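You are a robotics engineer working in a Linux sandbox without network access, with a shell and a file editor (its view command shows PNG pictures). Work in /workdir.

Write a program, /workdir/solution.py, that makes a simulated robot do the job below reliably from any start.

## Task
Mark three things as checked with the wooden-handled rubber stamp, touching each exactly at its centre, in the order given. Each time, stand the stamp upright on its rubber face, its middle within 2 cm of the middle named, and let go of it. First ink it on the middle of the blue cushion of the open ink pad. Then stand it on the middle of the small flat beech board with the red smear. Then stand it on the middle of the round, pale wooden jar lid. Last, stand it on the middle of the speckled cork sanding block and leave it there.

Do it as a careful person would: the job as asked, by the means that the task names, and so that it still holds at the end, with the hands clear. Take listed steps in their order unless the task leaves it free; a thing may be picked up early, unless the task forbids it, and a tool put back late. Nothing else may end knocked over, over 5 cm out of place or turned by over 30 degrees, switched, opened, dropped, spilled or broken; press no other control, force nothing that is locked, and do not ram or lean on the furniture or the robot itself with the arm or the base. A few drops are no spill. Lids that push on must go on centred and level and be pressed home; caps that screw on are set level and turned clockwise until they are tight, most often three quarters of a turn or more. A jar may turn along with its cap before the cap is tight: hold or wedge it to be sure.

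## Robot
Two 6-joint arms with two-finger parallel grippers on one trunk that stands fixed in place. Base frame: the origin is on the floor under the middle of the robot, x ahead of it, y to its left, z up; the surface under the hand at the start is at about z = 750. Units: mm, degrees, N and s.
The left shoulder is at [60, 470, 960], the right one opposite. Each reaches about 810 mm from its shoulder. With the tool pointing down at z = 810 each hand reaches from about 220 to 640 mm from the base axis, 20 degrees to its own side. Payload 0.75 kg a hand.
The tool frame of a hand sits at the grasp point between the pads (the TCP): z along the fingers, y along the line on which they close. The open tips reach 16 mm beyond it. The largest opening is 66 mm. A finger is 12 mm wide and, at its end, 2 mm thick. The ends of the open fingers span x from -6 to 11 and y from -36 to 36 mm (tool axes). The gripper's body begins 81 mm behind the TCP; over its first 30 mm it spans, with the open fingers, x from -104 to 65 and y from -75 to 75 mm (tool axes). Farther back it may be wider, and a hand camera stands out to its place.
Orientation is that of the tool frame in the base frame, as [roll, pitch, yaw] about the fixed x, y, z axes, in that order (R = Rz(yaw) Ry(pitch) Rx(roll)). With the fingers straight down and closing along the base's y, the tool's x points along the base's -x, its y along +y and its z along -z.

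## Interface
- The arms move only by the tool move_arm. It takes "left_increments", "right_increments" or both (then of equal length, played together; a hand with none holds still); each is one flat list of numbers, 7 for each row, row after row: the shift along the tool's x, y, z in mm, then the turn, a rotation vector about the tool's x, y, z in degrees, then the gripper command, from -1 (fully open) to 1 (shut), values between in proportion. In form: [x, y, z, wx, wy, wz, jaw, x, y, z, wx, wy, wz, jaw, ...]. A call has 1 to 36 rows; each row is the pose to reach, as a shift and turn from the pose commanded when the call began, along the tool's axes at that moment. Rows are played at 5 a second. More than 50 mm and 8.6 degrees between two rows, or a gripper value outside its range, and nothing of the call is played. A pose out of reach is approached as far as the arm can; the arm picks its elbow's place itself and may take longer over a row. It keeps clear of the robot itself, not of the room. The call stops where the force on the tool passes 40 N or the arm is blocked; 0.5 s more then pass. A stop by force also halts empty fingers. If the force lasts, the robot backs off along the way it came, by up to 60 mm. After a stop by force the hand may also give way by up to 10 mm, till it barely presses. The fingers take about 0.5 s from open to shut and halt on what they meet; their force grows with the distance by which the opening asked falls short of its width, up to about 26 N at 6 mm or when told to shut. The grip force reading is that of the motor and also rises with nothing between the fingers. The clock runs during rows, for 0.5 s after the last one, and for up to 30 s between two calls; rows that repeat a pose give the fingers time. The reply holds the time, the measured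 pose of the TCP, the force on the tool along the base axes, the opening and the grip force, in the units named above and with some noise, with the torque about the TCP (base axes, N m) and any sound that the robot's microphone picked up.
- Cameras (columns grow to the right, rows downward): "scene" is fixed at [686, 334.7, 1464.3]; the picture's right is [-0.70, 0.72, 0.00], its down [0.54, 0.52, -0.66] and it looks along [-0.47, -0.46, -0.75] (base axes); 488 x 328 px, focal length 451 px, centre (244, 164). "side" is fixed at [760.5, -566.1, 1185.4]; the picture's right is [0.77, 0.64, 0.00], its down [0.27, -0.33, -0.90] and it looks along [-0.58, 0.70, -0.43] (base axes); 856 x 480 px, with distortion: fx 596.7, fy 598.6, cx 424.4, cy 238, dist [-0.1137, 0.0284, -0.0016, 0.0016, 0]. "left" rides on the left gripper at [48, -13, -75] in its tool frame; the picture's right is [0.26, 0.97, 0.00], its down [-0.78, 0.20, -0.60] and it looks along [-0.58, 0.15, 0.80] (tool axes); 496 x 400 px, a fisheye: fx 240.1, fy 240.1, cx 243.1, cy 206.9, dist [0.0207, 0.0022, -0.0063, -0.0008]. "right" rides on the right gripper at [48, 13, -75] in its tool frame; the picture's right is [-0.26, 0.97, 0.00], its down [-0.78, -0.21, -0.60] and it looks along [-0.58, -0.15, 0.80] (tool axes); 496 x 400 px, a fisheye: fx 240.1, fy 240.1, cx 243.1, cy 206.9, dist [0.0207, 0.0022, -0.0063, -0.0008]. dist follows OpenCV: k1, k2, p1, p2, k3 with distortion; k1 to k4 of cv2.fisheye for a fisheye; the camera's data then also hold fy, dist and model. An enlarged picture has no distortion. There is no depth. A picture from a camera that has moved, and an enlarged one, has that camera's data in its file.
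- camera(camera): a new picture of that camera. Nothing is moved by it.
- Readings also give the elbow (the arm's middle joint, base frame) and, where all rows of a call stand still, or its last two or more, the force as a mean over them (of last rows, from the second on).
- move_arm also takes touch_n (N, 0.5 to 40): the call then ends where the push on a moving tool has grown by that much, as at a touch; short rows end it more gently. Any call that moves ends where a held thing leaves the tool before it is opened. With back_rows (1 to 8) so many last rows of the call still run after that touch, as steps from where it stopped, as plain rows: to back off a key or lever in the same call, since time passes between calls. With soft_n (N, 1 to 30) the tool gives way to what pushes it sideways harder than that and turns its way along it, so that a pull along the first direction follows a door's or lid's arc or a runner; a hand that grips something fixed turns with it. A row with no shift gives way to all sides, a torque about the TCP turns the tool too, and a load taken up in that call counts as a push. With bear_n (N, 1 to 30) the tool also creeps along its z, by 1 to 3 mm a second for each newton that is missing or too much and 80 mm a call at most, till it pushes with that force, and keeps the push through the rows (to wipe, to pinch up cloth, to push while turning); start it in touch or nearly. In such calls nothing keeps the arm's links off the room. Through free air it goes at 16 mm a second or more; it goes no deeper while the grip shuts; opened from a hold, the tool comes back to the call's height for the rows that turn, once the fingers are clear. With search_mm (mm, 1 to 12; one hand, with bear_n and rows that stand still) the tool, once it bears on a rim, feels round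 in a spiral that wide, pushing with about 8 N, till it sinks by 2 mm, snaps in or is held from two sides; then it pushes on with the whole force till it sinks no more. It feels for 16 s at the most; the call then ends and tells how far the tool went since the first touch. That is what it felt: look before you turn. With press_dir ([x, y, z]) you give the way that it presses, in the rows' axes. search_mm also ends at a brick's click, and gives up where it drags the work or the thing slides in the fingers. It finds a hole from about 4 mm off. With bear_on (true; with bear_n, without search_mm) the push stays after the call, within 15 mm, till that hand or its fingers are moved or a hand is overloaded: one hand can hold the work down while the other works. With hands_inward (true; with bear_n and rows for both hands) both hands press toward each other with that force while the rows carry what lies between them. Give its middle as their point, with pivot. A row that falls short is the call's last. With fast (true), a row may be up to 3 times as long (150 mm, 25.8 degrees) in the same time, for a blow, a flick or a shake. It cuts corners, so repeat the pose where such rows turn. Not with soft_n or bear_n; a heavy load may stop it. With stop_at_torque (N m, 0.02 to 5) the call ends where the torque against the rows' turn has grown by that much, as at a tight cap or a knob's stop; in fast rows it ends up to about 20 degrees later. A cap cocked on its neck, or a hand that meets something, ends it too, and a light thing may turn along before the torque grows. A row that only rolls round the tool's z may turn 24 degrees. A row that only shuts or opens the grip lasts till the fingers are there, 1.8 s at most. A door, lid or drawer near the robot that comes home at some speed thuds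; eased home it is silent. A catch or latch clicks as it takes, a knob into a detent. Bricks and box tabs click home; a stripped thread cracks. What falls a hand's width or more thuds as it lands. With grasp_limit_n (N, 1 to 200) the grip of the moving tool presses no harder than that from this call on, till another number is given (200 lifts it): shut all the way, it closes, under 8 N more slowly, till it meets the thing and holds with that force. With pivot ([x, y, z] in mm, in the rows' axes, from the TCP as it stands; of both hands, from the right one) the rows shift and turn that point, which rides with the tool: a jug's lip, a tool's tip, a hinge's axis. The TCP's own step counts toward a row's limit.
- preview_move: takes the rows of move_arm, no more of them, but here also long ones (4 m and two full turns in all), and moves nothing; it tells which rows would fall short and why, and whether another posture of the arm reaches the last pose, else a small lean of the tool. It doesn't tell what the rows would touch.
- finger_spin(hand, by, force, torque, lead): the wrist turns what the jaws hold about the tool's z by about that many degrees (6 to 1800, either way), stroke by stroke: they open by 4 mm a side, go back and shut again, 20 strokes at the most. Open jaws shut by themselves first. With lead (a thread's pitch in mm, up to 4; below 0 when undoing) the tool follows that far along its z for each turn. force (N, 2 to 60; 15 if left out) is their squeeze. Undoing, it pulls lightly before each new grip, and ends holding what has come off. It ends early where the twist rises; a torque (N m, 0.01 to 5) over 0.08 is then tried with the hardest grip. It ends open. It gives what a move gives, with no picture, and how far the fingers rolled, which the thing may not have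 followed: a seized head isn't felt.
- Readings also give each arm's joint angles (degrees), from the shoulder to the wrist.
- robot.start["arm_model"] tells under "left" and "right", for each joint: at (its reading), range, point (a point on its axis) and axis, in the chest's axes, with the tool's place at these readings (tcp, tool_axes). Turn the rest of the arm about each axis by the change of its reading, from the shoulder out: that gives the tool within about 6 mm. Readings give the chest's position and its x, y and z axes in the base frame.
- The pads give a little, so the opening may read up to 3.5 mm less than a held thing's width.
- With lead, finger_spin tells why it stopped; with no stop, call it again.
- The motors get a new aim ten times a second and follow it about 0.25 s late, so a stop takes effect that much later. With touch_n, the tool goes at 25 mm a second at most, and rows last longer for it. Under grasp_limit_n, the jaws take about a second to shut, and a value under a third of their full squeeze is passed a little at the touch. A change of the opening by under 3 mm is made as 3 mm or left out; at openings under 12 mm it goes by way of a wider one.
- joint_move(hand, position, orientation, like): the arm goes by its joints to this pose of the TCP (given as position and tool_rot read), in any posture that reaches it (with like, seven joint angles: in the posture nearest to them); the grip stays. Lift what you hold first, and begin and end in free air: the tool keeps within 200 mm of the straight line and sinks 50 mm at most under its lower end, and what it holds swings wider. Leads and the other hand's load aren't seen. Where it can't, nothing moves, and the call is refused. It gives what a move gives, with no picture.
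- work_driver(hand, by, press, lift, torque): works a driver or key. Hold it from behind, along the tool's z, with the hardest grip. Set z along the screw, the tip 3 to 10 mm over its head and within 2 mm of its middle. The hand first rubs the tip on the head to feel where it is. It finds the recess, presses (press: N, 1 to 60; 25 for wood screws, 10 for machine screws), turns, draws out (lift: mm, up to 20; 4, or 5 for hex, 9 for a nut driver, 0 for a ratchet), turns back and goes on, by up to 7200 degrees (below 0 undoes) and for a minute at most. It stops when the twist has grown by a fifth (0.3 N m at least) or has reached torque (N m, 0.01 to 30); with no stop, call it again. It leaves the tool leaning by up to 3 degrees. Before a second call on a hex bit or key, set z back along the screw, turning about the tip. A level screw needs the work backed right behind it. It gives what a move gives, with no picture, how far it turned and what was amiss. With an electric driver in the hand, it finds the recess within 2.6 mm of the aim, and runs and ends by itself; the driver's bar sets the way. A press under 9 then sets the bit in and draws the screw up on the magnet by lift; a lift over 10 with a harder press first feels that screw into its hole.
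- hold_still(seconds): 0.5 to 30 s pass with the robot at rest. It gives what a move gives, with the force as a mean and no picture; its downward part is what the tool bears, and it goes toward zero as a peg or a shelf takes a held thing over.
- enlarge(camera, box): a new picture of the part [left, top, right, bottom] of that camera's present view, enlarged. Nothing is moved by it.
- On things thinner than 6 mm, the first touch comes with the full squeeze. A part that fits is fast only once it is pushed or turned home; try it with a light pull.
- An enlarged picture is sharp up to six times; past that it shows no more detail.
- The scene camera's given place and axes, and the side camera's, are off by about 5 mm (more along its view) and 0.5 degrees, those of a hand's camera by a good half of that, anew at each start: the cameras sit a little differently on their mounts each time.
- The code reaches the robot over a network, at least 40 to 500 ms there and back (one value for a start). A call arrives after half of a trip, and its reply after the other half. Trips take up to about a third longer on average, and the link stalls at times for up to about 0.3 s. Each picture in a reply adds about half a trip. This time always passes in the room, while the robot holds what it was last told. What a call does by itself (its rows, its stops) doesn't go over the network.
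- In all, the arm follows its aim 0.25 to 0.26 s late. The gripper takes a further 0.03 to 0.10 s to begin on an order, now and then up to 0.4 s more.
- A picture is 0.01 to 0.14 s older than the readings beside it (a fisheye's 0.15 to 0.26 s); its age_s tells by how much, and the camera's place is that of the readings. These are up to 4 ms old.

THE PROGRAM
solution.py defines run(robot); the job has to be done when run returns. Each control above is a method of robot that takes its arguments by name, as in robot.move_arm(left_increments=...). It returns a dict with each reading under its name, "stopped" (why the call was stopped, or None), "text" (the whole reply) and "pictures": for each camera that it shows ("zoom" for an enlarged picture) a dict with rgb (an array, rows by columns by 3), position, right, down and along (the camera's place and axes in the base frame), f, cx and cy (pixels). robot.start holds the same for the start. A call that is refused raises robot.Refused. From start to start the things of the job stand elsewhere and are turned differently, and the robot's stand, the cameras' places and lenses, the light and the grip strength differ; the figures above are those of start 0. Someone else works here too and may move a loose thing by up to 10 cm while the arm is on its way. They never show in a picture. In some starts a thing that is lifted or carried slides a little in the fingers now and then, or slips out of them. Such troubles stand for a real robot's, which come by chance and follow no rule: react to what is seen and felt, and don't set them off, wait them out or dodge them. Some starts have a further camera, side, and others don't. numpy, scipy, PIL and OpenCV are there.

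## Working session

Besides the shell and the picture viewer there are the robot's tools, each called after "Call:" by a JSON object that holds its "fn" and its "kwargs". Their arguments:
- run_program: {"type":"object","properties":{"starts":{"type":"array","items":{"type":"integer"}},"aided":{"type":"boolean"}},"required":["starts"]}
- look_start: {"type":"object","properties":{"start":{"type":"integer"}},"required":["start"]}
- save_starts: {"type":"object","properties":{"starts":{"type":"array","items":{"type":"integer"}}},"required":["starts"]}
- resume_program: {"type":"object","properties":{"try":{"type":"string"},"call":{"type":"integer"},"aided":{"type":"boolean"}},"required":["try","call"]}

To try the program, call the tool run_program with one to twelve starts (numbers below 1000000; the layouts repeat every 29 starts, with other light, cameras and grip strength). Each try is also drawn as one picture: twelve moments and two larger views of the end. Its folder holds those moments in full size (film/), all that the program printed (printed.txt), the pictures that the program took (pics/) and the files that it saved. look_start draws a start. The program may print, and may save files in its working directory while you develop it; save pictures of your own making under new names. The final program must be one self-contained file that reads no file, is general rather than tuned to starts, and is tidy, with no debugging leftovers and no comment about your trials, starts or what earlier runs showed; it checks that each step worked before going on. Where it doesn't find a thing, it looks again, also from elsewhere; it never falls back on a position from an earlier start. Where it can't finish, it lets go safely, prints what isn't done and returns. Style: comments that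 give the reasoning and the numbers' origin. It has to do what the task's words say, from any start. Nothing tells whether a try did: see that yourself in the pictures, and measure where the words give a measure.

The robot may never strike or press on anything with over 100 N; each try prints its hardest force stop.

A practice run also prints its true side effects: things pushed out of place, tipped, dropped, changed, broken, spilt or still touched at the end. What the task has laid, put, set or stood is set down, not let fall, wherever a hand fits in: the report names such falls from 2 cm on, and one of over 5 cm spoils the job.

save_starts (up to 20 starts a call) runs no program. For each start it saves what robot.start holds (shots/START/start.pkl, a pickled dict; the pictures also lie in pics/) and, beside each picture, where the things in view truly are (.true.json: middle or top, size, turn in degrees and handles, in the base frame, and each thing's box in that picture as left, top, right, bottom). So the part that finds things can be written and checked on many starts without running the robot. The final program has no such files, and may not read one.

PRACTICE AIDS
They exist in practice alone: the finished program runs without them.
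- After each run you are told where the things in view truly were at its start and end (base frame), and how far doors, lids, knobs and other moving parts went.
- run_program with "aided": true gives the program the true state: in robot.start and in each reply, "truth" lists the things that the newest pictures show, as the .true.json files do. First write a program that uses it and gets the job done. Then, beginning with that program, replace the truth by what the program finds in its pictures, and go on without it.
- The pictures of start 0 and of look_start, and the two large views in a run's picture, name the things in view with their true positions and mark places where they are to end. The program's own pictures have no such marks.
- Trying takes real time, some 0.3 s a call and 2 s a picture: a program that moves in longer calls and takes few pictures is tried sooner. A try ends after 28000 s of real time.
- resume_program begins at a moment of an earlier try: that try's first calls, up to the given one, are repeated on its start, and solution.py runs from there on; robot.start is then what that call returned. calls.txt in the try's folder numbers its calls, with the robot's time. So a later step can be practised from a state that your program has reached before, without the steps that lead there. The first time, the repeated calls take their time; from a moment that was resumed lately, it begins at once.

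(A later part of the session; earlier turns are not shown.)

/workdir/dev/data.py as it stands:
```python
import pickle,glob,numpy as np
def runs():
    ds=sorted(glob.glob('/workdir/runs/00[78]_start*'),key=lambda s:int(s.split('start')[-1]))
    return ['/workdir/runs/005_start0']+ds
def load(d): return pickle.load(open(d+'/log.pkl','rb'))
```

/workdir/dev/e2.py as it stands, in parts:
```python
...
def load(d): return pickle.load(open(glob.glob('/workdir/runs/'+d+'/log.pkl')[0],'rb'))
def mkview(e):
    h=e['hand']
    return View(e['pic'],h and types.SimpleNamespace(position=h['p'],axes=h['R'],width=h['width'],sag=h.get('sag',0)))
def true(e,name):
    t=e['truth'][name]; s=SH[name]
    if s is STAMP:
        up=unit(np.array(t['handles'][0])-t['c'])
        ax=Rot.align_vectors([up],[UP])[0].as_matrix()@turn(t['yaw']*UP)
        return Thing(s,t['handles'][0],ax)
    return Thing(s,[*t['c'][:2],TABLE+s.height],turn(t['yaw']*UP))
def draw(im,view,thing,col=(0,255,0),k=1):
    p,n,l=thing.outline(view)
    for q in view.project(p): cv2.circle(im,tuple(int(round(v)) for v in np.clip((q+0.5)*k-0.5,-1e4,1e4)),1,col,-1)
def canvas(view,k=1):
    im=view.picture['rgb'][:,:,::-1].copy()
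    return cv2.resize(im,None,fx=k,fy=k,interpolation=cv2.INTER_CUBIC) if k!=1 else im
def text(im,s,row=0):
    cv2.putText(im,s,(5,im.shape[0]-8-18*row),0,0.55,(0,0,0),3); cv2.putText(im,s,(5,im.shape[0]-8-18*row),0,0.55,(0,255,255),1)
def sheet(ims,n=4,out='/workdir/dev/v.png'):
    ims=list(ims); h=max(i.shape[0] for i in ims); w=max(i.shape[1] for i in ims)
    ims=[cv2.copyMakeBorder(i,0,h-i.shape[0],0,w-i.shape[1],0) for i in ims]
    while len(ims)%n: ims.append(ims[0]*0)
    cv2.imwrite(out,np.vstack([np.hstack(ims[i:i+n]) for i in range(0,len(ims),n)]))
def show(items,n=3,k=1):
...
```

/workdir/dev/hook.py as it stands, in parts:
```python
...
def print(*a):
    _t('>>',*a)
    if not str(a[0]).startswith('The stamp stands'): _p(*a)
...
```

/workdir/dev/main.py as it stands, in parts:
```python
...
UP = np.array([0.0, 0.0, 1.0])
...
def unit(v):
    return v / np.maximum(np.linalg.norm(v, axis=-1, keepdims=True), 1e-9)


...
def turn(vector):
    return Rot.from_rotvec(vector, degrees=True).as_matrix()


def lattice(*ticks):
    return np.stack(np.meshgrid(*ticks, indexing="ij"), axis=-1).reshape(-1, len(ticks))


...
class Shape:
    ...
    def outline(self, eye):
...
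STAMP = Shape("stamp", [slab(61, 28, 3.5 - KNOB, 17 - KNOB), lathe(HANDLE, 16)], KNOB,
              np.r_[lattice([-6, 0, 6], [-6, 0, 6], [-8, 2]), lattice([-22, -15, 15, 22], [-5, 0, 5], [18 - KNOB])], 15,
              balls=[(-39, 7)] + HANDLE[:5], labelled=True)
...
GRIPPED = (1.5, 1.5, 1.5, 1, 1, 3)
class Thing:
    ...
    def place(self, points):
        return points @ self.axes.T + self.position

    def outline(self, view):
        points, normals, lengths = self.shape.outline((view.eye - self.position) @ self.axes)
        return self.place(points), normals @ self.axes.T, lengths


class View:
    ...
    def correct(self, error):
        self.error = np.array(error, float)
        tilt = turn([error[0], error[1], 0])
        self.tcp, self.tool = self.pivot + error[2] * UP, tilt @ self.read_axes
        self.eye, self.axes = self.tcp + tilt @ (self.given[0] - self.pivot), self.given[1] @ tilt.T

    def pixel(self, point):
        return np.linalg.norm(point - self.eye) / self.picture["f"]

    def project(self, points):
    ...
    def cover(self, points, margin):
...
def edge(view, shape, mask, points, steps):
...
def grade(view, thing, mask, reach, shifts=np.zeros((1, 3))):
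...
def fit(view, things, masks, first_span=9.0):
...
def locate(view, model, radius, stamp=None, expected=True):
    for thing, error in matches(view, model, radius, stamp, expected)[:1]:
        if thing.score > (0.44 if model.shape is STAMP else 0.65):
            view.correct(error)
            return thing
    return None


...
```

```bash
cd /workdir && grep -n "touch\|NOT FOUND\|>>\|hold\|grip\|STOP" runs/010_start21/trace.txt | cut -c1-190 | sed -n 1,50p; echo; awk '/stands on the beech/,/stands on the jar/' runs/010_start5077/trace.txt | cut -c1-190 | tail -32
```

```text
26:30s   grip 1.0 29.0
31:34s   hold [-0.3 -0.6 -4.3] [ -1.2   2.  -57.3] grasp [-0.5  0.  -3.7] [ -1.4   1.4 -57.3] true [-2.2  0.4  3.4] 0
36:36s   hold [-0.2 -0.5 -4.2] [ -1.4   2.2 -57.2] grasp [-0.5  0.  -3.7] [ -1.4   1.4 -57.3] true [-1.8  0.8  2.7] 0
38:41s   touch True gap 15.0 [364.7 246.4 827.7]
39:44s   grip -1.0 65.9
46:45s >> The stamp stands on the blue cushion, 2 mm from its middle.
50:49s     NOT FOUND beech board [528.7  76.9 762.1] []
57:57s   grip 1.0 29.8
62:62s   hold [ 2.2 -0.7 -2. ] [-24.1  -0.2 -52. ] grasp [ 1.9  0.  -3.2] [-24.7   0.1 -51.7] true [-1.5  1.1  6. ] 1
63:62s     NOT FOUND beech board [528.7  76.9 762.1] [(0.64, 0.27), (0.63, 0.27), (0.62, 0.26), (0.0, 0.36)]
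70:65s   hold [ 2.3 -0.5 -2.1] [-23.8  -0.5 -52.1] grasp [ 1.9  0.  -3.2] [-24.7   0.1 -51.7] true [-0.9  0.5  6.1] 1
71:65s     NOT FOUND beech board [528.3  84.1 762. ] [(0.64, 0.27), (0.63, 0.26), (0.56, 0.34), (0.0, 0.38)]
82:68s   hold [ 2.2 -0.6 -2.1] [-24.1  -0.6 -52. ] grasp [ 1.9  0.  -3.2] [-24.7   0.1 -51.7] true [-1.2  0.7  5.8] 1
83:68s     NOT FOUND beech board [531.8  76.3 762. ] [(0.64, 0.27), (0.63, 0.26), (0.56, 0.38), (0.0, 0.37)]
90:70s   hold [ 2.3 -0.5 -2. ] [-23.7  -0.5 -52.2] grasp [ 1.9  0.  -3.2] [-24.7   0.1 -51.7] true [-1.6  0.1  5.8] 1
91:70s     NOT FOUND beech board [528.5  84.4 762. ] [(0.64, 0.27), (0.63, 0.26), (0.56, 0.37), (0.0, 0.38)]
98:82s   touch True gap 21.9 [358.7 237.7 831.4]
99:84s   grip -1.0 65.8
100:86s >> Trying again: couldn't bring the stamp to the beech board with this grip.
111:95s   grip 1.0 29.8
116:99s   hold [ 2.5 -0.4 -2.4] [-23.8   1.5 -52.1] grasp [ 2.1 -0.  -3.1] [-24.3   1.3 -51.9] true [-1.4  0.7  5.2] 2
117:99s     NOT FOUND beech board [531.7  76.4 762. ] [(0.6, 0.29), (0.58, 0.25), (0.54, 0.23), (0.0, 0.37)]
127:105s   hold [ 2.5 -0.4 -2.4] [-23.7   1.9 -52.1] grasp [ 2.1 -0.  -3.1] [-24.3   1.3 -51.9] true [-1.6  0.2  6. ] 1
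128:105s     NOT FOUND beech board [531.8  77.  762. ] [(0.64, 0.27), (0.54, 0.23), (0.47, 0.44), (0.0, 0.37)]
135:107s   hold [ 2.6 -0.4 -2.4] [-23.9   1.6 -52.1] grasp [ 2.1 -0.  -3.1] [-24.3   1.3 -51.9] true [-1.8  0.9  5.8] 1
136:107s     NOT FOUND beech board [528.3  84.5 762. ] [(0.64, 0.27), (0.63, 0.27), (0.62, 0.26), (0.52, 0.38)]
145:110s   hold [ 2.3 -0.4 -2.7] [-24.1   1.5 -52. ] grasp [ 2.1 -0.  -3.1] [-24.3   1.3 -51.9] true [-1.8  0.7  6.2] 2
146:110s     NOT FOUND beech board [531.8  76.4 762. ] [(0.64, 0.27), (0.63, 0.26), (0.6, 0.25), (0.0, 0.37)]
154:124s   touch True gap 25.8 [367.1 239.4 828.9]
155:127s   grip -1.0 65.8
156:128s >> Trying again: couldn't bring the stamp to the beech board with this grip.
160:133s     NOT FOUND beech board [531.8  77.  762. ] []
167:139s   grip 1.0 29.4
172:144s   hold [ 0.2 -0.4 -1. ] [-24.5  -1.5 -51.8] grasp [-0.2  0.  -2.4] [-24.5  -1.1 -51.8] true [-0.8  0.9  4.1] 1
177:148s   hold [ 0.6 -0.2 -0.8] [-25.   -2.1 -51.5] grasp [-0.2  0.  -2.4] [-24.5  -1.1 -51.8] true [-0.2  0.6  5.1] 1
179:155s   touch True gap 12.0 [533.5  79.5 826.7]
180:157s   grip -1.0 65.9
187:159s >> The stamp stands on the beech board, 4 mm from its middle.
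198:171s   grip 1.0 29.0
203:176s   hold [-0.4  0.1 -4.3] [-41.3  -0.3 -39.7] grasp [ 0.1 -0.  -3.6] [-40.9  -0.7 -40.1] true [-2.3  0.9  3.1] 0
208:179s   hold [ 0.2  0.1 -3.7] [-41.   -0.4 -40. ] grasp [ 0.1 -0.  -3.6] [-40.9  -0.7 -40.1] true [-1.9  1.3  3.5] 0
210:186s   touch True gap 13.0 [529.6 -62.4 837.3]
211:188s   grip -1.0 65.9
218:190s >> The stamp stands on the jar lid, 4 mm from its middle.
222:199s     NOT FOUND cork block [397.2 -31.6 780. ] []
229:208s   grip 1.0 28.5
234:213s   hold [-1.2 -0.1  1.8] [-30.    1.7 -48.8] grasp [ 0.4  0.  -1.3] [-29.4   1.3 -49.2] true [-4.8  1.4 -0.8] 2
239:215s   hold [-0.9 -0.2  2.4] [-30.    1.2 -48.8] grasp [ 0.4  0.  -1.3] [-29.4   1.3 -49.2] true [-4.9  1.9 -0.9] 1
241:221s   touch True gap 12.7 [396.3 -22.6 837.9]
242:223s   grip -1.0 65.9

92s >> The stamp stands on the beech board, 4 mm from its middle.
101s   settle [476. -29. 900.] [-2.   2.2 -1.3]
101s VIEW 23 pick/approach/spot_stamp ('right', array([474.4, -26.3, 898.3]), 36, 40, 66.1)
101s     locate stamp [532.9   6.6 823. ] yaw 48 score 0.79 seen 1.00 cam [ 1.4 -1.   2.6] err [ 1.9  1.6 -0. ]
101s     locate jar lid [ 534.6 -106.6  775. ] yaw 1 score 0.96 seen 0.63 cam [3.4 1.1 1.3] err [4.6 3.4 0. ]
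107s   settle [506. -13. 858.] [ 1.   0.4 -0.8]
107s VIEW 24 pick/spot_stamp ('right', array([507.2, -12.4, 857.1]), 36, 40, 66.1)
107s     locate stamp [528.    6.3 822.9] yaw -136 score 0.79 seen 1.00 cam [1.5 1.3 4.9] err [-3.   1.3 -0.1]
112s   settle [530.   8. 815.] [ 1.2 -0.8 -0.5]
112s VIEW 25 pick/spot_stamp ('right', array([531.2,   7.1, 814.5]), 36, 40, 66.1)
112s     locate stamp [529.    6.8 822.9] yaw -136 score 0.87 seen 1.00 cam [2.2 0.8 5.4] err [-2.   1.8 -0.1]
114s   grip 1.0 26.5
117s   settle [531.   7. 846.] [ 1.7 -0.9  0.1]
119s   settle [ 527. -107.  846.] [-0.1  3.1  3.5]
119s VIEW 26 aim/look_in_hand ('right', array([ 526.9, -103.7,  849.1]), 13, 40, 25.6)
119s     inhand stamp [ 519.2 -105.6  857.6] yaw -159 score 0.35 seen 0.78 cam [ 0.1 -0.5  4.8] err [-5.8  3.4  0.6]
119s   hold [-0.5  0.  -3.5] [-37.2   1.9 -43.5] grasp [-0.5  0.  -3.5] [-37.2   1.9 -43.5] true [-2.9 -4.7 -8. ] 5
119s     locate jar lid [ 529.6 -109.1  775. ] yaw 2 score 0.91 seen 0.57 cam [3.  1.1 3.2] err [-0.4  0.9  0. ]
121s   settle [ 532. -110.  844.] [ 0.2 -1.1  0.1]
121s VIEW 27 aim/look_in_hand ('right', array([ 532.4, -111.4,  843.9]), 13, 40, 25.6)
121s     inhand stamp [ 530.5 -112.3  850.2] yaw -159 score 0.32 seen 0.77 cam [ 0.4 -0.5  2.6] err [-0.5  3.7 -0.8]
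121s   hold [-0.5  0.  -3.5] [-37.2   1.9 -43.5] grasp [-0.5  0.  -3.5] [-37.2   1.9 -43.5] true [-2.7 -4.2 -7. ] 6
121s     locate jar lid [ 530.5 -109.9  775. ] yaw 2 score 0.89 seen 0.53 cam [2.6 0.  3. ] err [0.5 0.1 0. ]
126s   touch True gap 13.8 [ 534.1 -112.1  830.6]
128s   grip -1.0 65.5
130s VIEW 28 check ('right', array([ 494.4, -120.1,  882.2]), 13, 40, 65.5)
130s     locate stamp [ 534.4 -121.1  836. ] yaw 18 score 0.81 seen 1.00 cam [2.8 0.6 3.4] err [3.4 2.9 0. ]
130s     locate jar lid [ 529.6 -107.1  775. ] yaw 3 score 0.99 seen 0.70 cam [3.4 0.9 2.5] err [-0.4  2.9  0. ]
130s     joint stamp [ 532.9 -119.6  836. ] yaw 20 score 0.83 seen 1.00 cam [3.7 1.  2.8] err [1.9 4.4 0. ]
130s     joint jar lid [ 529.6 -106.5  775.1] yaw 3 score 0.99 seen 0.68 cam [3.7 1.  2.8] err [-0.4  3.5  0.1]
130s     foot-target [  3.3 -13.2  -0. ] up [-0.   0.  57.3]
130s >> The stamp stands on the jar lid, 14 mm from its middle.
```

```bash
cd /workdir/dev && cat > t29.py <<'EOF'
from e2 import *
A=load('010_start21'); B=load('010_start5077')
ia=[i for i,e in enumerate(A) if 'aim' in e['tag']]
show([(A,ia[2]),(A,ia[3]),(A,ia[2]+1),(B,25),(B,26),(B,27)],3,1)
for i in (25,26,27,28): print(B[i]['truth']['rubber stamp'], B[i]['hand']['p'])
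EOF
python3 t29.py
```

```text
{'name': 'rubber stamp', 'centre': [531.0, 5.0, 801.0], 'size': [62.0, 32.0, 78.0], 'yaw': -140.0, 'tilt': 0, 'foot_top_z': [762.0, 840.0], 'handles': [[531.0, 5.0, 823.0]], 'c': array([531.,   5., 801.])} [531.2   7.1 814.5]
{'name': 'rubber stamp', 'centre': [525.0, -111.0, 835.0], 'size': [62.0, 32.0, 78.0], 'yaw': -164.0, 'tilt': 5, 'foot_top_z': [794.0, 876.0], 'handles': [[525.0, -109.0, 857.0]], 'c': array([ 525., -111.,  835.])} [ 526.9 -103.7  849.1]
{'name': 'rubber stamp', 'centre': [531.0, -119.0, 830.0], 'size': [62.0, 32.0, 78.0], 'yaw': -164.0, 'tilt': 6, 'foot_top_z': [788.0, 871.0], 'handles': [[531.0, -116.0, 851.0]], 'c': array([ 531., -119.,  830.])} [ 532.4 -111.4  843.9]
{'name': 'rubber stamp', 'centre': [531.0, -124.0, 814.0], 'size': [62.0, 32.0, 78.0], 'yaw': -166.0, 'tilt': 0, 'foot_top_z': [775.0, 853.0], 'handles': [[531.0, -124.0, 836.0]], 'c': array([ 531., -124.,  814.])} [ 494.4 -120.1  882.2]
```

View /workdir/dev/v.png

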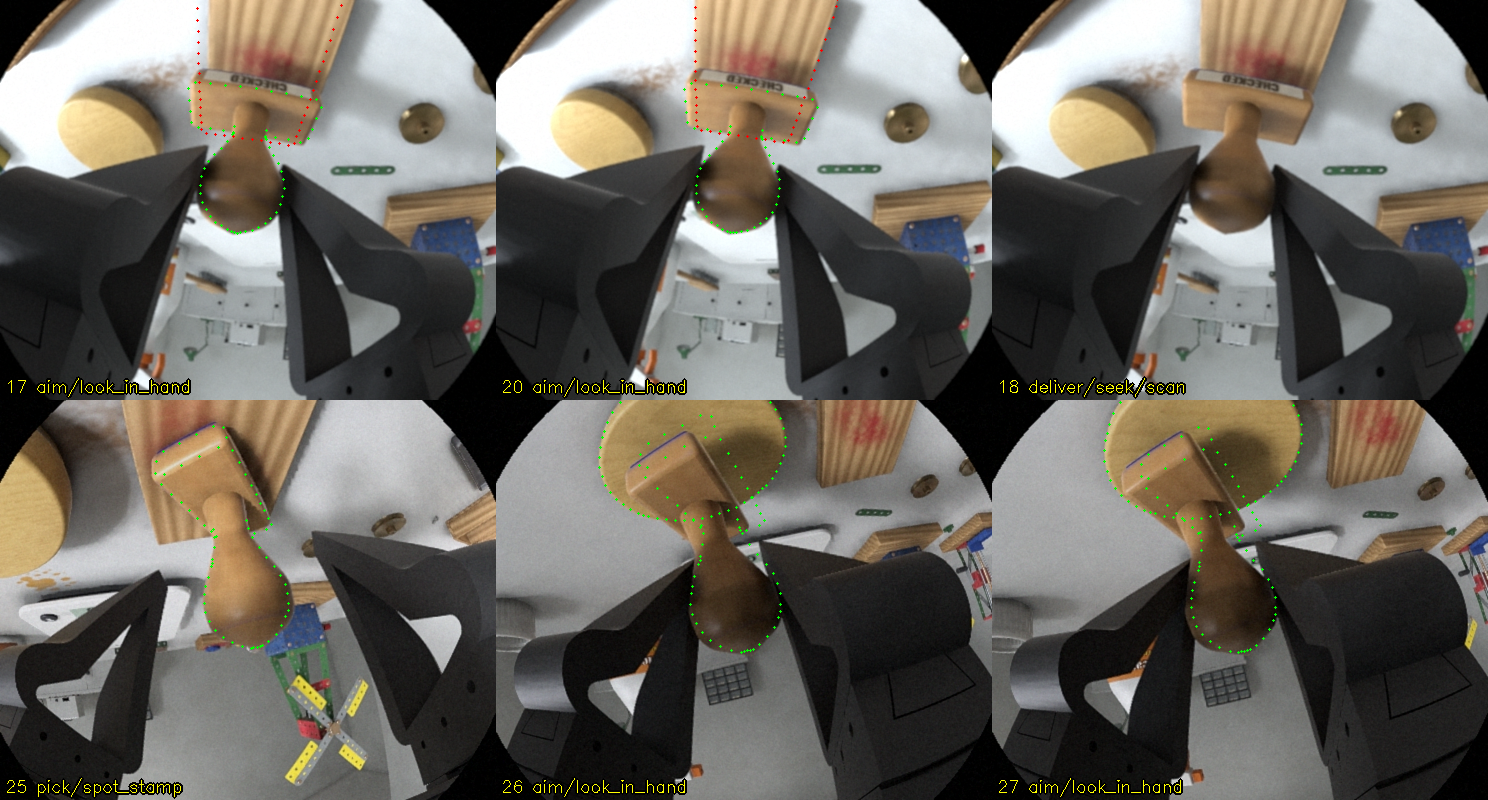

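```bash
cd /workdir && for s in 5077 1019 23 22; do echo == $s; grep -h "inhand\|hold \|grip 1" runs/010_start$s/trace.txt | awk '/grip/{w=$NF; next} /inhand/{match($0,/score [0-9.]*/); sc=substr($0,RSTART,RLENGTH); next} {print w, sc, $0}' | cut -c1-170; done; cd dev; python3 - <<'EOF'
from e2 import *
for r in ('5077','1019','23','22','24','21'):
    B=load('010_start'+r); out=[]
    for i,e in enumerate(B[:-1]):
        if 'spot_stamp' in e['tag'] and 'aim' in B[i+1]['tag']:
            v=mkview(e); k,n,p,a,err,sc=e['found'][0]; v.correct(err); out.append((p-v.tcp)@v.tool)
    print(r,*out)
EOF
```

```text
== 5077
27.5 score 0.82 45s   hold [ 0.   0.4 -4. ] [-14.1  -1.  -55.5] grasp [-0.2 -0.  -4.3] [-14.9   0.2 -55.3] true [-6.1 -0.8 -2.5] 2
27.5 score 0.82 48s   hold [ 0.   0.6 -4. ] [-13.9  -1.2 -55.6] grasp [-0.2 -0.  -4.3] [-14.9   0.2 -55.3] true [-7.  -1.  -2.6] 1
27.9 score 0.89 76s   hold [ 0.7  1.1 -2. ] [-32.1  -1.9 -47.4] grasp [-0.1  0.  -2.2] [-32.1  -1.  -47.4] true [-6.2 -0.1 -2. ] 0
27.9 score 0.91 82s   hold [ 0.6  1.1 -2.1] [-32.1  -1.7 -47.4] grasp [-0.1  0.  -2.2] [-32.1  -1.  -47.4] true [-5.9  0.1 -2.4] 1
26.5 score 0.35 119s   hold [-0.5  0.  -3.5] [-37.2   1.9 -43.5] grasp [-0.5  0.  -3.5] [-37.2   1.9 -43.5] true [-2.9 -4.7 -8. ] 5
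26.5 score 0.32 121s   hold [-0.5  0.  -3.5] [-37.2   1.9 -43.5] grasp [-0.5  0.  -3.5] [-37.2   1.9 -43.5] true [-2.7 -4.2 -7. ] 6
27.4 score 0.66 151s   hold [ 0.3 -0.5 -2.6] [-20.4   4.  -53.4] grasp [ 0.2 -0.  -1.9] [-19.5   3.5 -53.8] true [-7.3 -1.5 -2.2] 0
27.4 score 0.64 153s   hold [-4.6 -0.6  2.4] [-19.9   4.5 -53.6] grasp [ 0.2 -0.  -1.9] [-19.5   3.5 -53.8] true [-6.6 -1.4 -1.9] 0
27.4 score 0.66 156s   hold [-4.7 -0.6  2.4] [-20.    4.5 -53.5] grasp [ 0.2 -0.  -1.9] [-19.5   3.5 -53.8] true [-6.2 -1.5 -2. ] 0
== 1019
26.7 score 0.74 44s   hold [ 0.1  0.2 -5.7] [  3.   -1.1 -57.2] grasp [ 0.1  0.  -5.2] [  2.2  -0.4 -57.3] true [-2.   7.2 -3.1] 2
26.7 score 0.73 47s   hold [-2.7  0.3 -3.1] [  0.2  -1.2 -57.3] grasp [ 0.1  0.  -5.2] [  2.2  -0.4 -57.3] true [-2.6  7.7 -2.9] 3
27.4 score 0.68 75s   hold [ 2.6 -0.3 -2.7] [-12.1  -1.3 -56. ] grasp [ 2.5  0.  -3.1] [-12.1  -1.8 -56. ] true [7.7 7.3 0.4] 0
27.4 score 0.70 78s   hold [ 2.8  0.1 -2.3] [-12.3  -2.2 -55.9] grasp [ 2.5  0.  -3.1] [-12.1  -1.8 -56. ] true [ 8.3  7.4 -0. ] 0
26.7 score 0.83 118s   hold [ 0.1 -1.  -4.1] [-25.6   1.1 -51.2] grasp [-0.1 -0.  -4.3] [-26.   -0.  -51.1] true [-10.6   3.8  -8.4] 1
26.7 score 0.84 122s   hold [-2.5 -1.3 -1.6] [-26.8   0.7 -50.7] grasp [-0.1 -0.  -4.3] [-26.   -0.  -51.1] true [-11.3   4.   -7.5] 0
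26.4 score 0.48 149s   hold [-2.4 -0.2 -4.4] [-11.3  -0.2 -56.2] grasp [-2.2  0.  -3.6] [ -6.3  -0.5 -57. ] true [-6.1  8.5 -6.8] 4
26.4 score 0.53 151s   hold [-2.5 -0.3 -4.4] [-11.2  -0.1 -56.2] grasp [-2.2  0.  -3.6] [ -6.3  -0.5 -57. ] true [-5.8  7.9 -6.8] 4
== 23
26.6 score 0.75 41s   hold [ 1.3  0.6 -6.2] [ -9.2  -3.7 -56.4] grasp [ 1.6  0.  -3.8] [-10.6  -2.2 -56.3] true [ 2.1  1.6 -6.4] 2
26.6 score 0.70 43s   hold [-1.1  0.8 -3.5] [-11.4  -3.9 -56. ] grasp [ 1.6  0.  -3.8] [-10.6  -2.2 -56.3] true [ 1.8  2.1 -6.3] 2
27.5 score 0.90 80s   hold [ 0.4  1.2 -4.1] [-27.1  -2.8 -50.4] grasp [-0.3 -0.  -4.6] [-28.5  -1.5 -49.7] true [ 0.4  6.8 -4.5] 2
27.5 score 0.90 83s   hold [ 0.7  1.4 -3.8] [-27.3  -2.8 -50.3] grasp [-0.3 -0.  -4.6] [-28.5  -1.5 -49.7] true [ 0.2  6.6 -5.1] 3
27.5 score 0.88 88s   hold [ 0.5  1.4 -4.2] [-27.3  -2.9 -50.3] grasp [-0.3 -0.  -4.6] [-28.5  -1.5 -49.7] true [ 0.7  7.6 -5.6] 3
25.0 score 0.80 124s   hold [-1.8 -1.4 -2. ] [-39.5  -0.3 -41.5] grasp [-0.1  0.  -3.9] [-36.9  -1.5 -43.8] true [  2.3   5.5 -11.3] 2
25.0 score 0.84 127s   hold [-0.6 -1.3 -3.9] [-37.    0.2 -43.7] grasp [-0.1  0.  -3.9] [-36.9  -1.5 -43.8] true [  1.9   5.6 -11.4] 1
25.8 score 0.62 160s   hold [ 3.2 -0.1 -6.3] [  1.8   1.5 -57.3] grasp [ 0.8 -0.  -3.2] [ -8.8   0.4 -56.6] true [ 1.3  0.8 -6.8] 2
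25.8 score 0.75 163s   hold [-2.7 -0.6  1.2] [ -9.2   0.3 -56.6] grasp [ 0.8 -0.  -3.2] [ -8.8   0.4 -56.6] true [ 2.  -0.2 -7.8] 13
25.8 score 0.62 165s   hold [-2.  -0.4 -0.6] [ -8.3   0.5 -56.7] grasp [ 0.8 -0.  -3.2] [ -8.8   0.4 -56.6] true [ 0.8  0.7 -6.7] 1
25.8 score 0.60 169s   hold [-2.1 -0.4  0. ] [ -8.3   0.5 -56.7] grasp [ 0.8 -0.  -3.2] [ -8.8   0.4 -56.6] true [ 1.2  1.3 -7.5] 1
== 22
26.0 score 0.83 41s   hold [ 1.6 -0.2 -2.9] [-23.2   1.6 -52.4] grasp [ 0.9 -0.  -3.4] [-24.1   0.8 -52. ] true [ 0.1  4.3 -4.5] 3
26.0 score 0.86 42s   hold [ 1.8 -0.  -2.2] [-23.2   1.9 -52.4] grasp [ 0.9 -0.  -3.4] [-24.1   0.8 -52. ] true [-0.5  4.6 -3.5] 3
25.8 score 0.81 68s   hold [-1.3 -0.1 -0.1] [-41.5   2.1 -39.4] grasp [ 1.2 -0.  -5.9] [-41.1   1.7 -39.9] true [ 3.   3.4 -4.4] 3
25.8 score 0.79 72s   hold [-0.7 -0.  -3.4] [-41.8   2.4 -39.2] grasp [ 1.2 -0.  -5.9] [-41.1   1.7 -39.9] true [ 3.6  2.8 -4.5] 3
27.8 score 0.76 106s   hold [-2.4 -0.8  2. ] [-27.7  -1.1 -50.1] grasp [-1.6  0.  -2.7] [-23.1  -0.2 -52.4] true [-6.2  4.1 -0.2] 2
27.8 score 0.75 107s   hold [ 1.4 -0.3 -2.6] [-22.3  -1.3 -52.8] grasp [-1.6  0.  -2.7] [-23.1  -0.2 -52.4] true [-6.4  4.5 -0.6] 1
27.6 score 0.67 132s   hold [-1.9 -0.2  0.1] [ -6.    0.5 -57. ] grasp [ 1.  -0.  -3.6] [ -7.1   0.  -56.9] true [-5.6  3.8 -0.7] 0
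27.6 score 0.64 135s   hold [-1.9 -0.3  0.4] [-11.   -0.  -56.2] grasp [ 1.  -0.  -3.6] [ -7.1   0.  -56.9] true [-6.1  3.1  0.5] 0
27.6 score 0.57 136s   hold [ 1.1 -0.4 -3.3] [ -7.6   1.1 -56.8] grasp [ 1.  -0.  -3.6] [ -7.1   0.  -56.9] true [-5.9  2.5 -0.2] 0
5077 [-0.2 -0.9 -4.3] [-0.1  0.6 -2.2] [-0.5  1.2 -3.5] [ 0.2 -1.7 -1.9]
1019 [ 0.1  0.9 -5.2] [ 2.5  0.1 -3.1] [-0.1 -1.1 -4.3] [-2.2  1.9 -3.6]
23 [ 1.6  0.2 -3.8] [-0.3 -2.2 -4.6] [-0.1  0.7 -3.9] [ 0.8 -1.8 -3.2]
22 [ 0.9 -1.3 -3.4] [ 1.2 -1.4 -5.9] [-1.6  1.3 -2.7] [ 1.  -0.3 -3.6]
24 [ 1.   0.3 -4.3] [ 0.8 -0.1 -6.6] [-0.9  0.2 -2.1] [-1.4 -0.9 -3.5]
21 [-0.5  0.1 -3.7] [ 1.9  0.3 -3.2] [ 2.1 -1.4 -3.1] [-0.2  2.6 -2.4] [ 0.1 -0.3 -3.6] [ 0.4  2.  -1.3]
```

```bash
cd /workdir/dev && cat > t30.py <<'EOF'
from e2 import *
ims=[]
for r,js in (('23',(7,8,9)),('1019',(6,)),('22',(4,6,7)),('5077',(6,7))):
    L=load('010_start'+r); ia=[i for i,e in enumerate(L) if 'aim' in e['tag']]
    for j in js:
        e=L[ia[j]]; v=mkview(e); kind,n,p,a,err,sc=e['found'][0]; v.correct(err); t=Thing(STAMP,p,a)
        p,n,l=t.outline(v); reach=max(1.3,2*v.pixel(t.position))
        drop,sure,seen=edge(v,STAMP,v.open,p[None],reach*n)
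        k=3; im=canvas(v,k); im=np.clip(255*(im/255.)**0.7,0,255).astype(np.uint8); q=v.project(p)
        for a,s,m in zip(q,sure[0],seen[0]): cv2.circle(im,tuple(int(x) for x in (a+.5)*k),2,(255,0,0) if not m else (0,int(255*s),int(255*(1-s))),-1)
        im=im[0:270*k,130*k:370*k]; im=cv2.resize(im,(480,540),interpolation=cv2.INTER_AREA); text(im,'%s %d %.2f'%(r,j,sc)); ims.append(im)
sheet(ims,3)
EOF
python3 t30.py
```

```text
(no output)
```

View /workdir/dev/v.png

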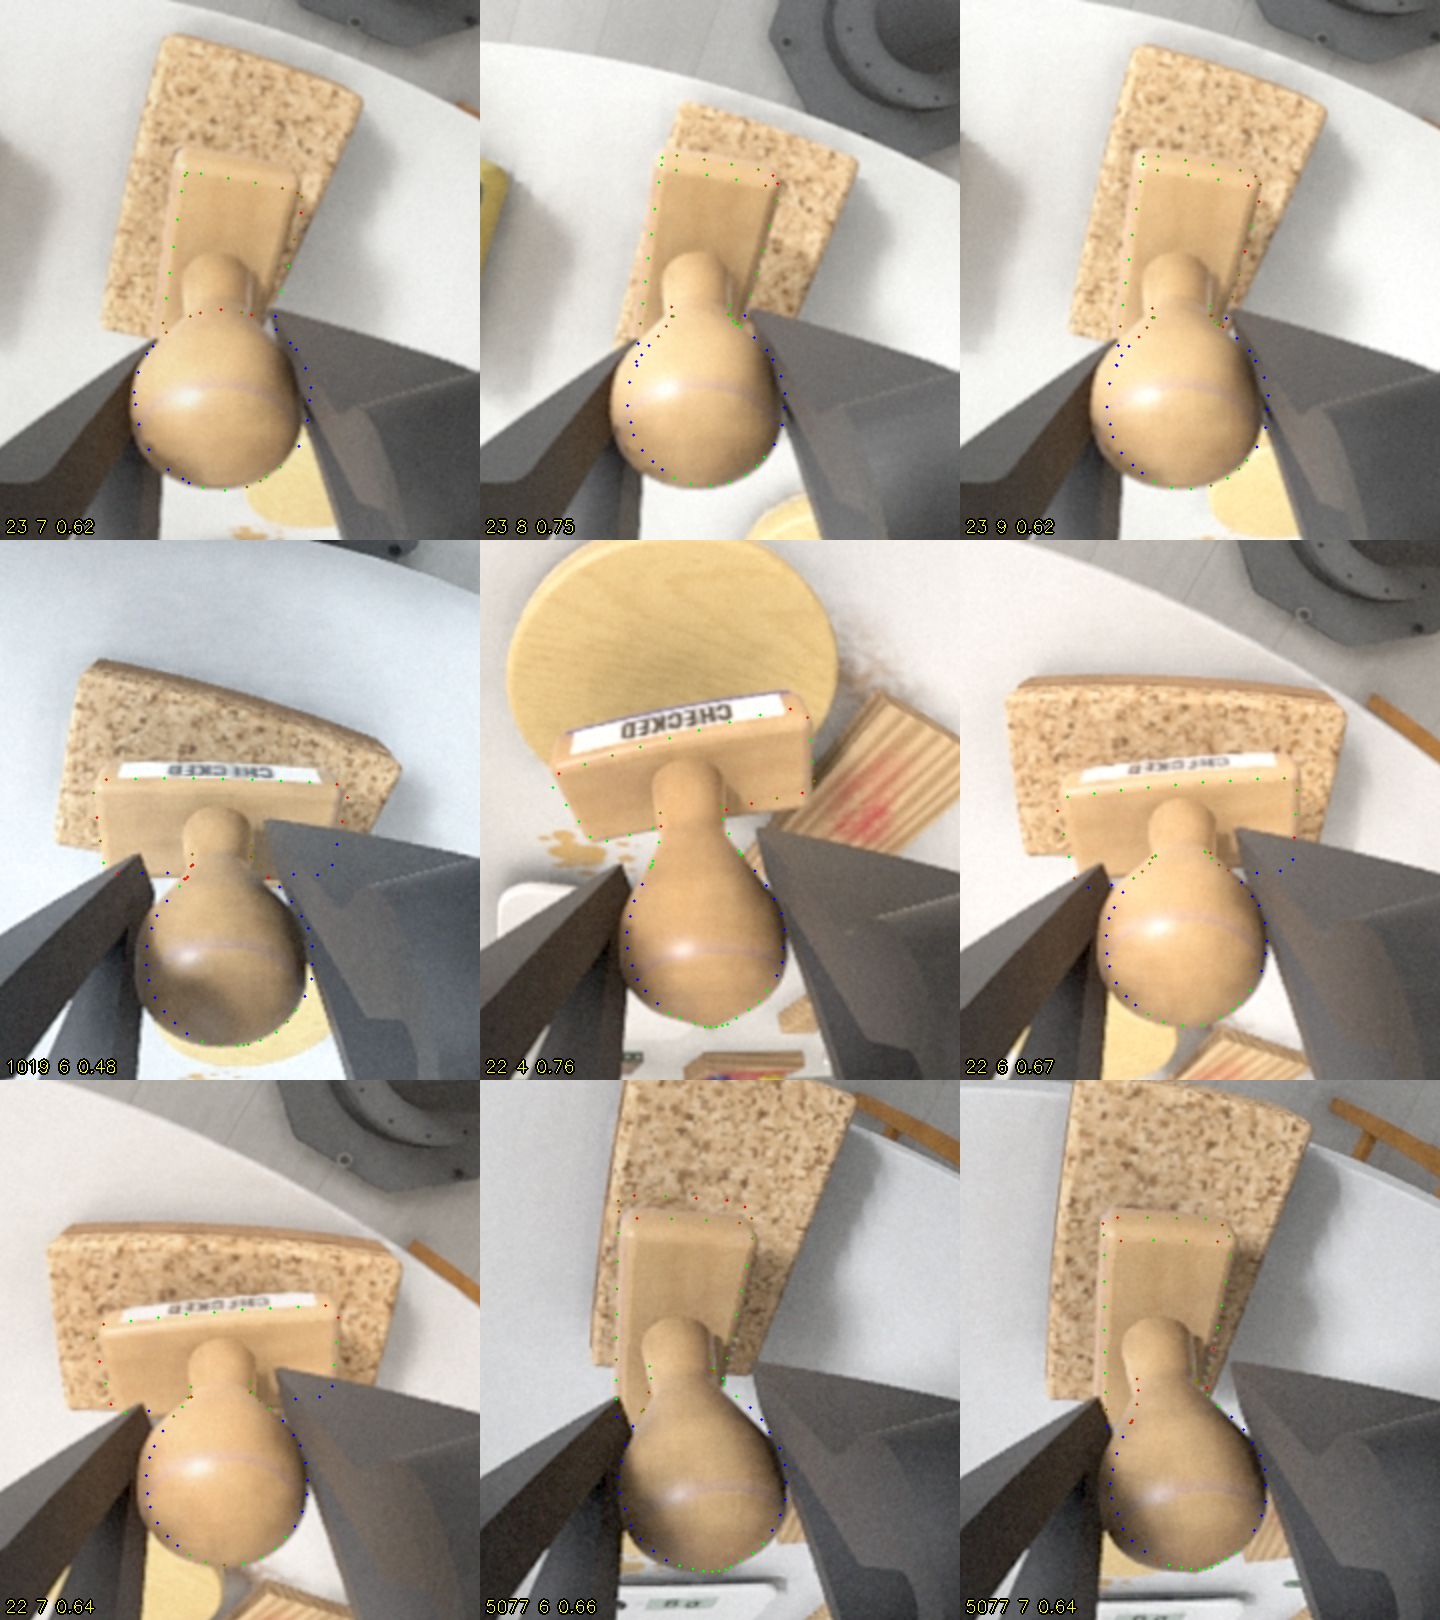

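```bash
cd /workdir/dev && cat > mkhand.py <<'EOF'
from e2 import *
import data
ORDER=['ink pad','beech base board','lid','sanding block']
out=[]
for d in data.runs():
    L=data.load(d); leg=-1
    for i,e in enumerate(L):
        if e['tag']=='around':
            leg+=1; v=mkview(e); t=locate(v,true(e,'rubber stamp'),27); hold=((t.position-v.tcp)@v.tool*[1,0,1],v.tool.T@t.axes); sag=v.error[2]
        if e['tag']=='over':
            e['hand']['sag']=sag; out.append(dict(d=d,i=i,e=e,hold=hold,name=ORDER[leg]))
for d in sorted(glob.glob('/workdir/runs/009_*')+glob.glob('/workdir/runs/01[0-9]_*')):
    L=data.load(d)
    for i,e in enumerate(L):
        if 'rubber stamp' not in e['truth']: continue
        if 'spot_stamp' in e['tag'] and e['found'] and e['found'][0][0]=='locate':
            v=mkview(e); k,n,p,a,err,sc=e['found'][0]; v.correct(err); hold=((p-v.tcp)@v.tool*[1,0,1],v.tool.T@a); cnt=0
        if 'aim' in e['tag'] and cnt<2:
            cnt+=1; st=true(e,'rubber stamp'); name=min(ORDER,key=lambda n:np.linalg.norm((true(e,n).position-st.position)[:2]) if n in e['truth'] else 1e9)
            out.append(dict(d=d,i=i,e=e,hold=hold,name=name))
pickle.dump(out,open('hand.pkl','wb')); print(len(out))
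EOF
python3 mkhand.py
cat > t31.py <<'EOF'
from e2 import *
import multiprocessing as mp
cv2.setNumThreads(1)
def carried(v,hold): return Thing(STAMP,v.tcp+v.tool@hold[0],v.tool@hold[1],GRIPPED)
def rel(v,t): return (t.position-v.tcp)@v.tool, v.tool.T@t.axes
def inhand(v,hold,pen=0.12,unmask=True,reach=2.0,margin=0.0):
    held=carried(v,hold); err=v.error; tries=[]
    mask=v.open|v.cover(held.place(STAMP.parts[1][2:]),6) if unmask else v.open
    ahead=unit(np.cross(v.tool[:,1],UP)); drops=np.arange(0,13,3.)
    for swing,tip in lattice(range(-32,33,4),range(-12,13,4)):
        t=Thing(STAMP,held.position,turn(swing*v.tool[:,1]+tip*ahead)@held.axes,GRIPPED)
        sc,_=grade(v,t,mask,reach,-drops[:,None]*UP)
        sc=sc-pen*np.tanh(np.sqrt(drops**2+swing**2+tip**2)/10)
        t.position=t.position-drops[sc.argmax()]*UP; tries.append((sc.max(),t))
    res=[]
    for t in (held,max(tries,key=lambda x:x[0])[1]):
        fit(v,[t],[mask],3); res.append((t.score,rel(v,t))); v.correct(err)
    return res
def one(r):
    e,hold=r['e'],r['hold']; rng=np.random.default_rng(r['i'])
    v=mkview(e); v2=mkview(e); tg=true(e,r['name']); ts=true(e,'rubber stamp'); T=locate(v2,tg,45,carried(v2,hold))
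    def miss(h): return np.nan if T is None else np.linalg.norm(((carried(v2,h).foot-T.position)-(ts.foot-tg.position))[:2])
    o=dict(d=r['d'],i=r['i'],prior=miss(hold))
    ahead=unit(np.cross(v.tool[:,1],UP))@v.tool; s=rng.choice([-1,1])
    for nm,sw,tip,sl in (('same',0,0,0),('sw12',12*s,0,0),('tip10',0,10*s,0),('sl7',0,0,7),('both',22*s,5,5)):
        ph=(hold[0]+sl*UP@v.tool,turn([0,sw,0]+tip*ahead)@hold[1])
        for um in (True,):
            o[nm,um]=[(sc,miss(h),np.degrees(np.arccos(min(1,h[1][:,2]@hold[1][:,2])))) for sc,h in inhand(v,ph,0.08,um)]
    return o
if __name__=='__main__':
    with mp.Pool(2) as P: R=P.map(one,pickle.load(open('hand.pkl','rb')))
    pickle.dump(R,open('t31.pkl','wb'))
    def st(x): x=np.array(x); return 'med %.1f p90 %.1f'%tuple(np.nanpercentile(x,[50,90])),np.sort(x[~np.isnan(x)])[-6:]
    print('prior',*st([r['prior'] for r in R]))
    for k in list(R[0])[3:]:
        for m in (0,0.05,0.1,0.15,9):
            print(k,m,*st([r[k][int(r[k][1][0]>r[k][0][0]+m)][1] for r in R]))
    print('scores',np.percentile([r['same',True][0][0] for r in R],[0,2,10,50]).round(2).tolist())
EOF
time python3 t31.py
```

```text
148
prior med 3.1 p90 6.8 [ 8.1  8.2  9.5 10.9 11.  13.4]
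('same', True) 0 med 2.4 p90 5.4 [ 8.3  8.3  8.7  9.2 12.2 12.6]
('same', True) 0.05 med 2.4 p90 4.3 [ 6.2  6.7  8.3  8.7 12.2 12.6]
('same', True) 0.1 med 2.4 p90 4.3 [5.8 6.2 6.5 6.7 8.  8.7]
('same', True) 0.15 med 2.4 p90 4.3 [5.8 6.2 6.5 6.7 8.  8.7]
('same', True) 9 med 2.4 p90 4.5 [ 6.5  6.7  8.   8.7 10.7 12.3]
('sw12', True) 0 med 2.9 p90 8.0 [10.5 10.6 10.8 11.1 12.5 15.1]
('sw12', True) 0.05 med 2.9 p90 8.0 [10.6 10.8 11.1 12.4 12.5 15.1]
('sw12', True) 0.1 med 3.1 p90 9.2 [12.  12.4 12.5 12.9 15.1 17.6]
('sw12', True) 0.15 med 3.7 p90 12.0 [13.6 14.2 15.  15.1 17.6 19. ]
('sw12', True) 9 med 10.8 p90 15.2 [17.3 17.6 19.  19.5 20.1 20.1]
('tip10', True) 0 med 2.7 p90 6.5 [11.8 12.8 14.6 27.8 32.6 34.1]
('tip10', True) 0.05 med 2.8 p90 6.5 [11.8 12.8 14.6 27.8 32.6 34.1]
('tip10', True) 0.1 med 3.0 p90 7.5 [12.8 14.6 19.2 27.8 32.6 34.1]
('tip10', True) 0.15 med 3.1 p90 7.9 [12.8 14.6 16.9 19.2 27.8 32.6]
('tip10', True) 9 med 9.5 p90 14.3 [16.7 16.9 17.6 18.6 19.2 20.7]
('sl7', True) 0 med 2.4 p90 5.9 [ 8.4  9.   9.   9.1 14.6 23. ]
('sl7', True) 0.05 med 2.4 p90 5.6 [ 8.3  8.4  9.   9.   9.1 14.6]
('sl7', True) 0.1 med 2.5 p90 5.7 [8.  8.3 8.3 8.4 9.  9.1]
('sl7', True) 0.15 med 2.8 p90 5.4 [7.4 8.  8.3 8.3 9.  9.1]
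('sl7', True) 9 med 3.1 p90 6.0 [7.1 7.4 7.4 7.9 8.  9. ]
('both', True) 0 med 2.8 p90 6.4 [ 8.8  8.9  9.8 10.5 12.1 46.9]
('both', True) 0.05 med 2.8 p90 6.4 [ 8.8  8.9  9.8 10.5 12.1 46.9]
('both', True) 0.1 med 2.8 p90 6.4 [ 8.9  9.8 10.5 12.1 23.5 24.7]
('both', True) 0.15 med 2.8 p90 6.4 [ 8.9  9.8 10.5 12.1 23.5 24.7]
('both', True) 9 med 23.0 p90 26.8 [28.4 29.  29.2 29.2 29.9 30.4]
scores [0.38, 0.54, 0.67, 0.79]
real	0m36.706s
user	1m9.955s
sys	0m0.930s
```

```bash
cd /workdir/dev && cat > t32.py <<'EOF'
from t31 import *
R=pickle.load(open('t31.pkl','rb')); H=pickle.load(open('hand.pkl','rb')); ims=[]
for r,h in zip(R,H):
    for k in list(r)[3:]:
        a,b=r[k]; m=r[k][int(b[0]>a[0]+0.1)][1]
        if m>14.5 or (k[0]=='same' and a[0]<0.55):
            e,hold=h['e'],h['hold']; v=mkview(e); rng=np.random.default_rng(h['i']); s=rng.choice([-1,1]); ahead=unit(np.cross(v.tool[:,1],UP))@v.tool
            sw,tip,sl=dict(same=(0,0,0),sw12=(12*s,0,0),tip10=(0,10*s,0),sl7=(0,0,7),both=(22*s,5,5))[k[0]]
            ph=(hold[0]+sl*UP@v.tool,turn([0,sw,0]+tip*ahead)@hold[1]); res=inhand(v,ph,0.08)
            K=2; im=canvas(v,K); im=np.clip(255*(im/255.)**0.7,0,255).astype(np.uint8)
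            draw(im,v,carried(v,res[0][1]),(255,0,0),K); draw(im,v,carried(v,res[1][1]),(0,200,0),K)
            im=cv2.resize(im[0:270*K,130*K:370*K],(360,405),interpolation=cv2.INTER_AREA)
            text(im,'%s %s %.2f/%.0f %.2f/%.0f'%(h['d'][-7:],k[0],a[0],a[1],b[0],b[1])); text(im,'same %.2f'%r['same',True][0][0],1); ims.append(im)
sheet(ims[:16],4)
EOF
python3 t32.py
```

```text
(no output)
```

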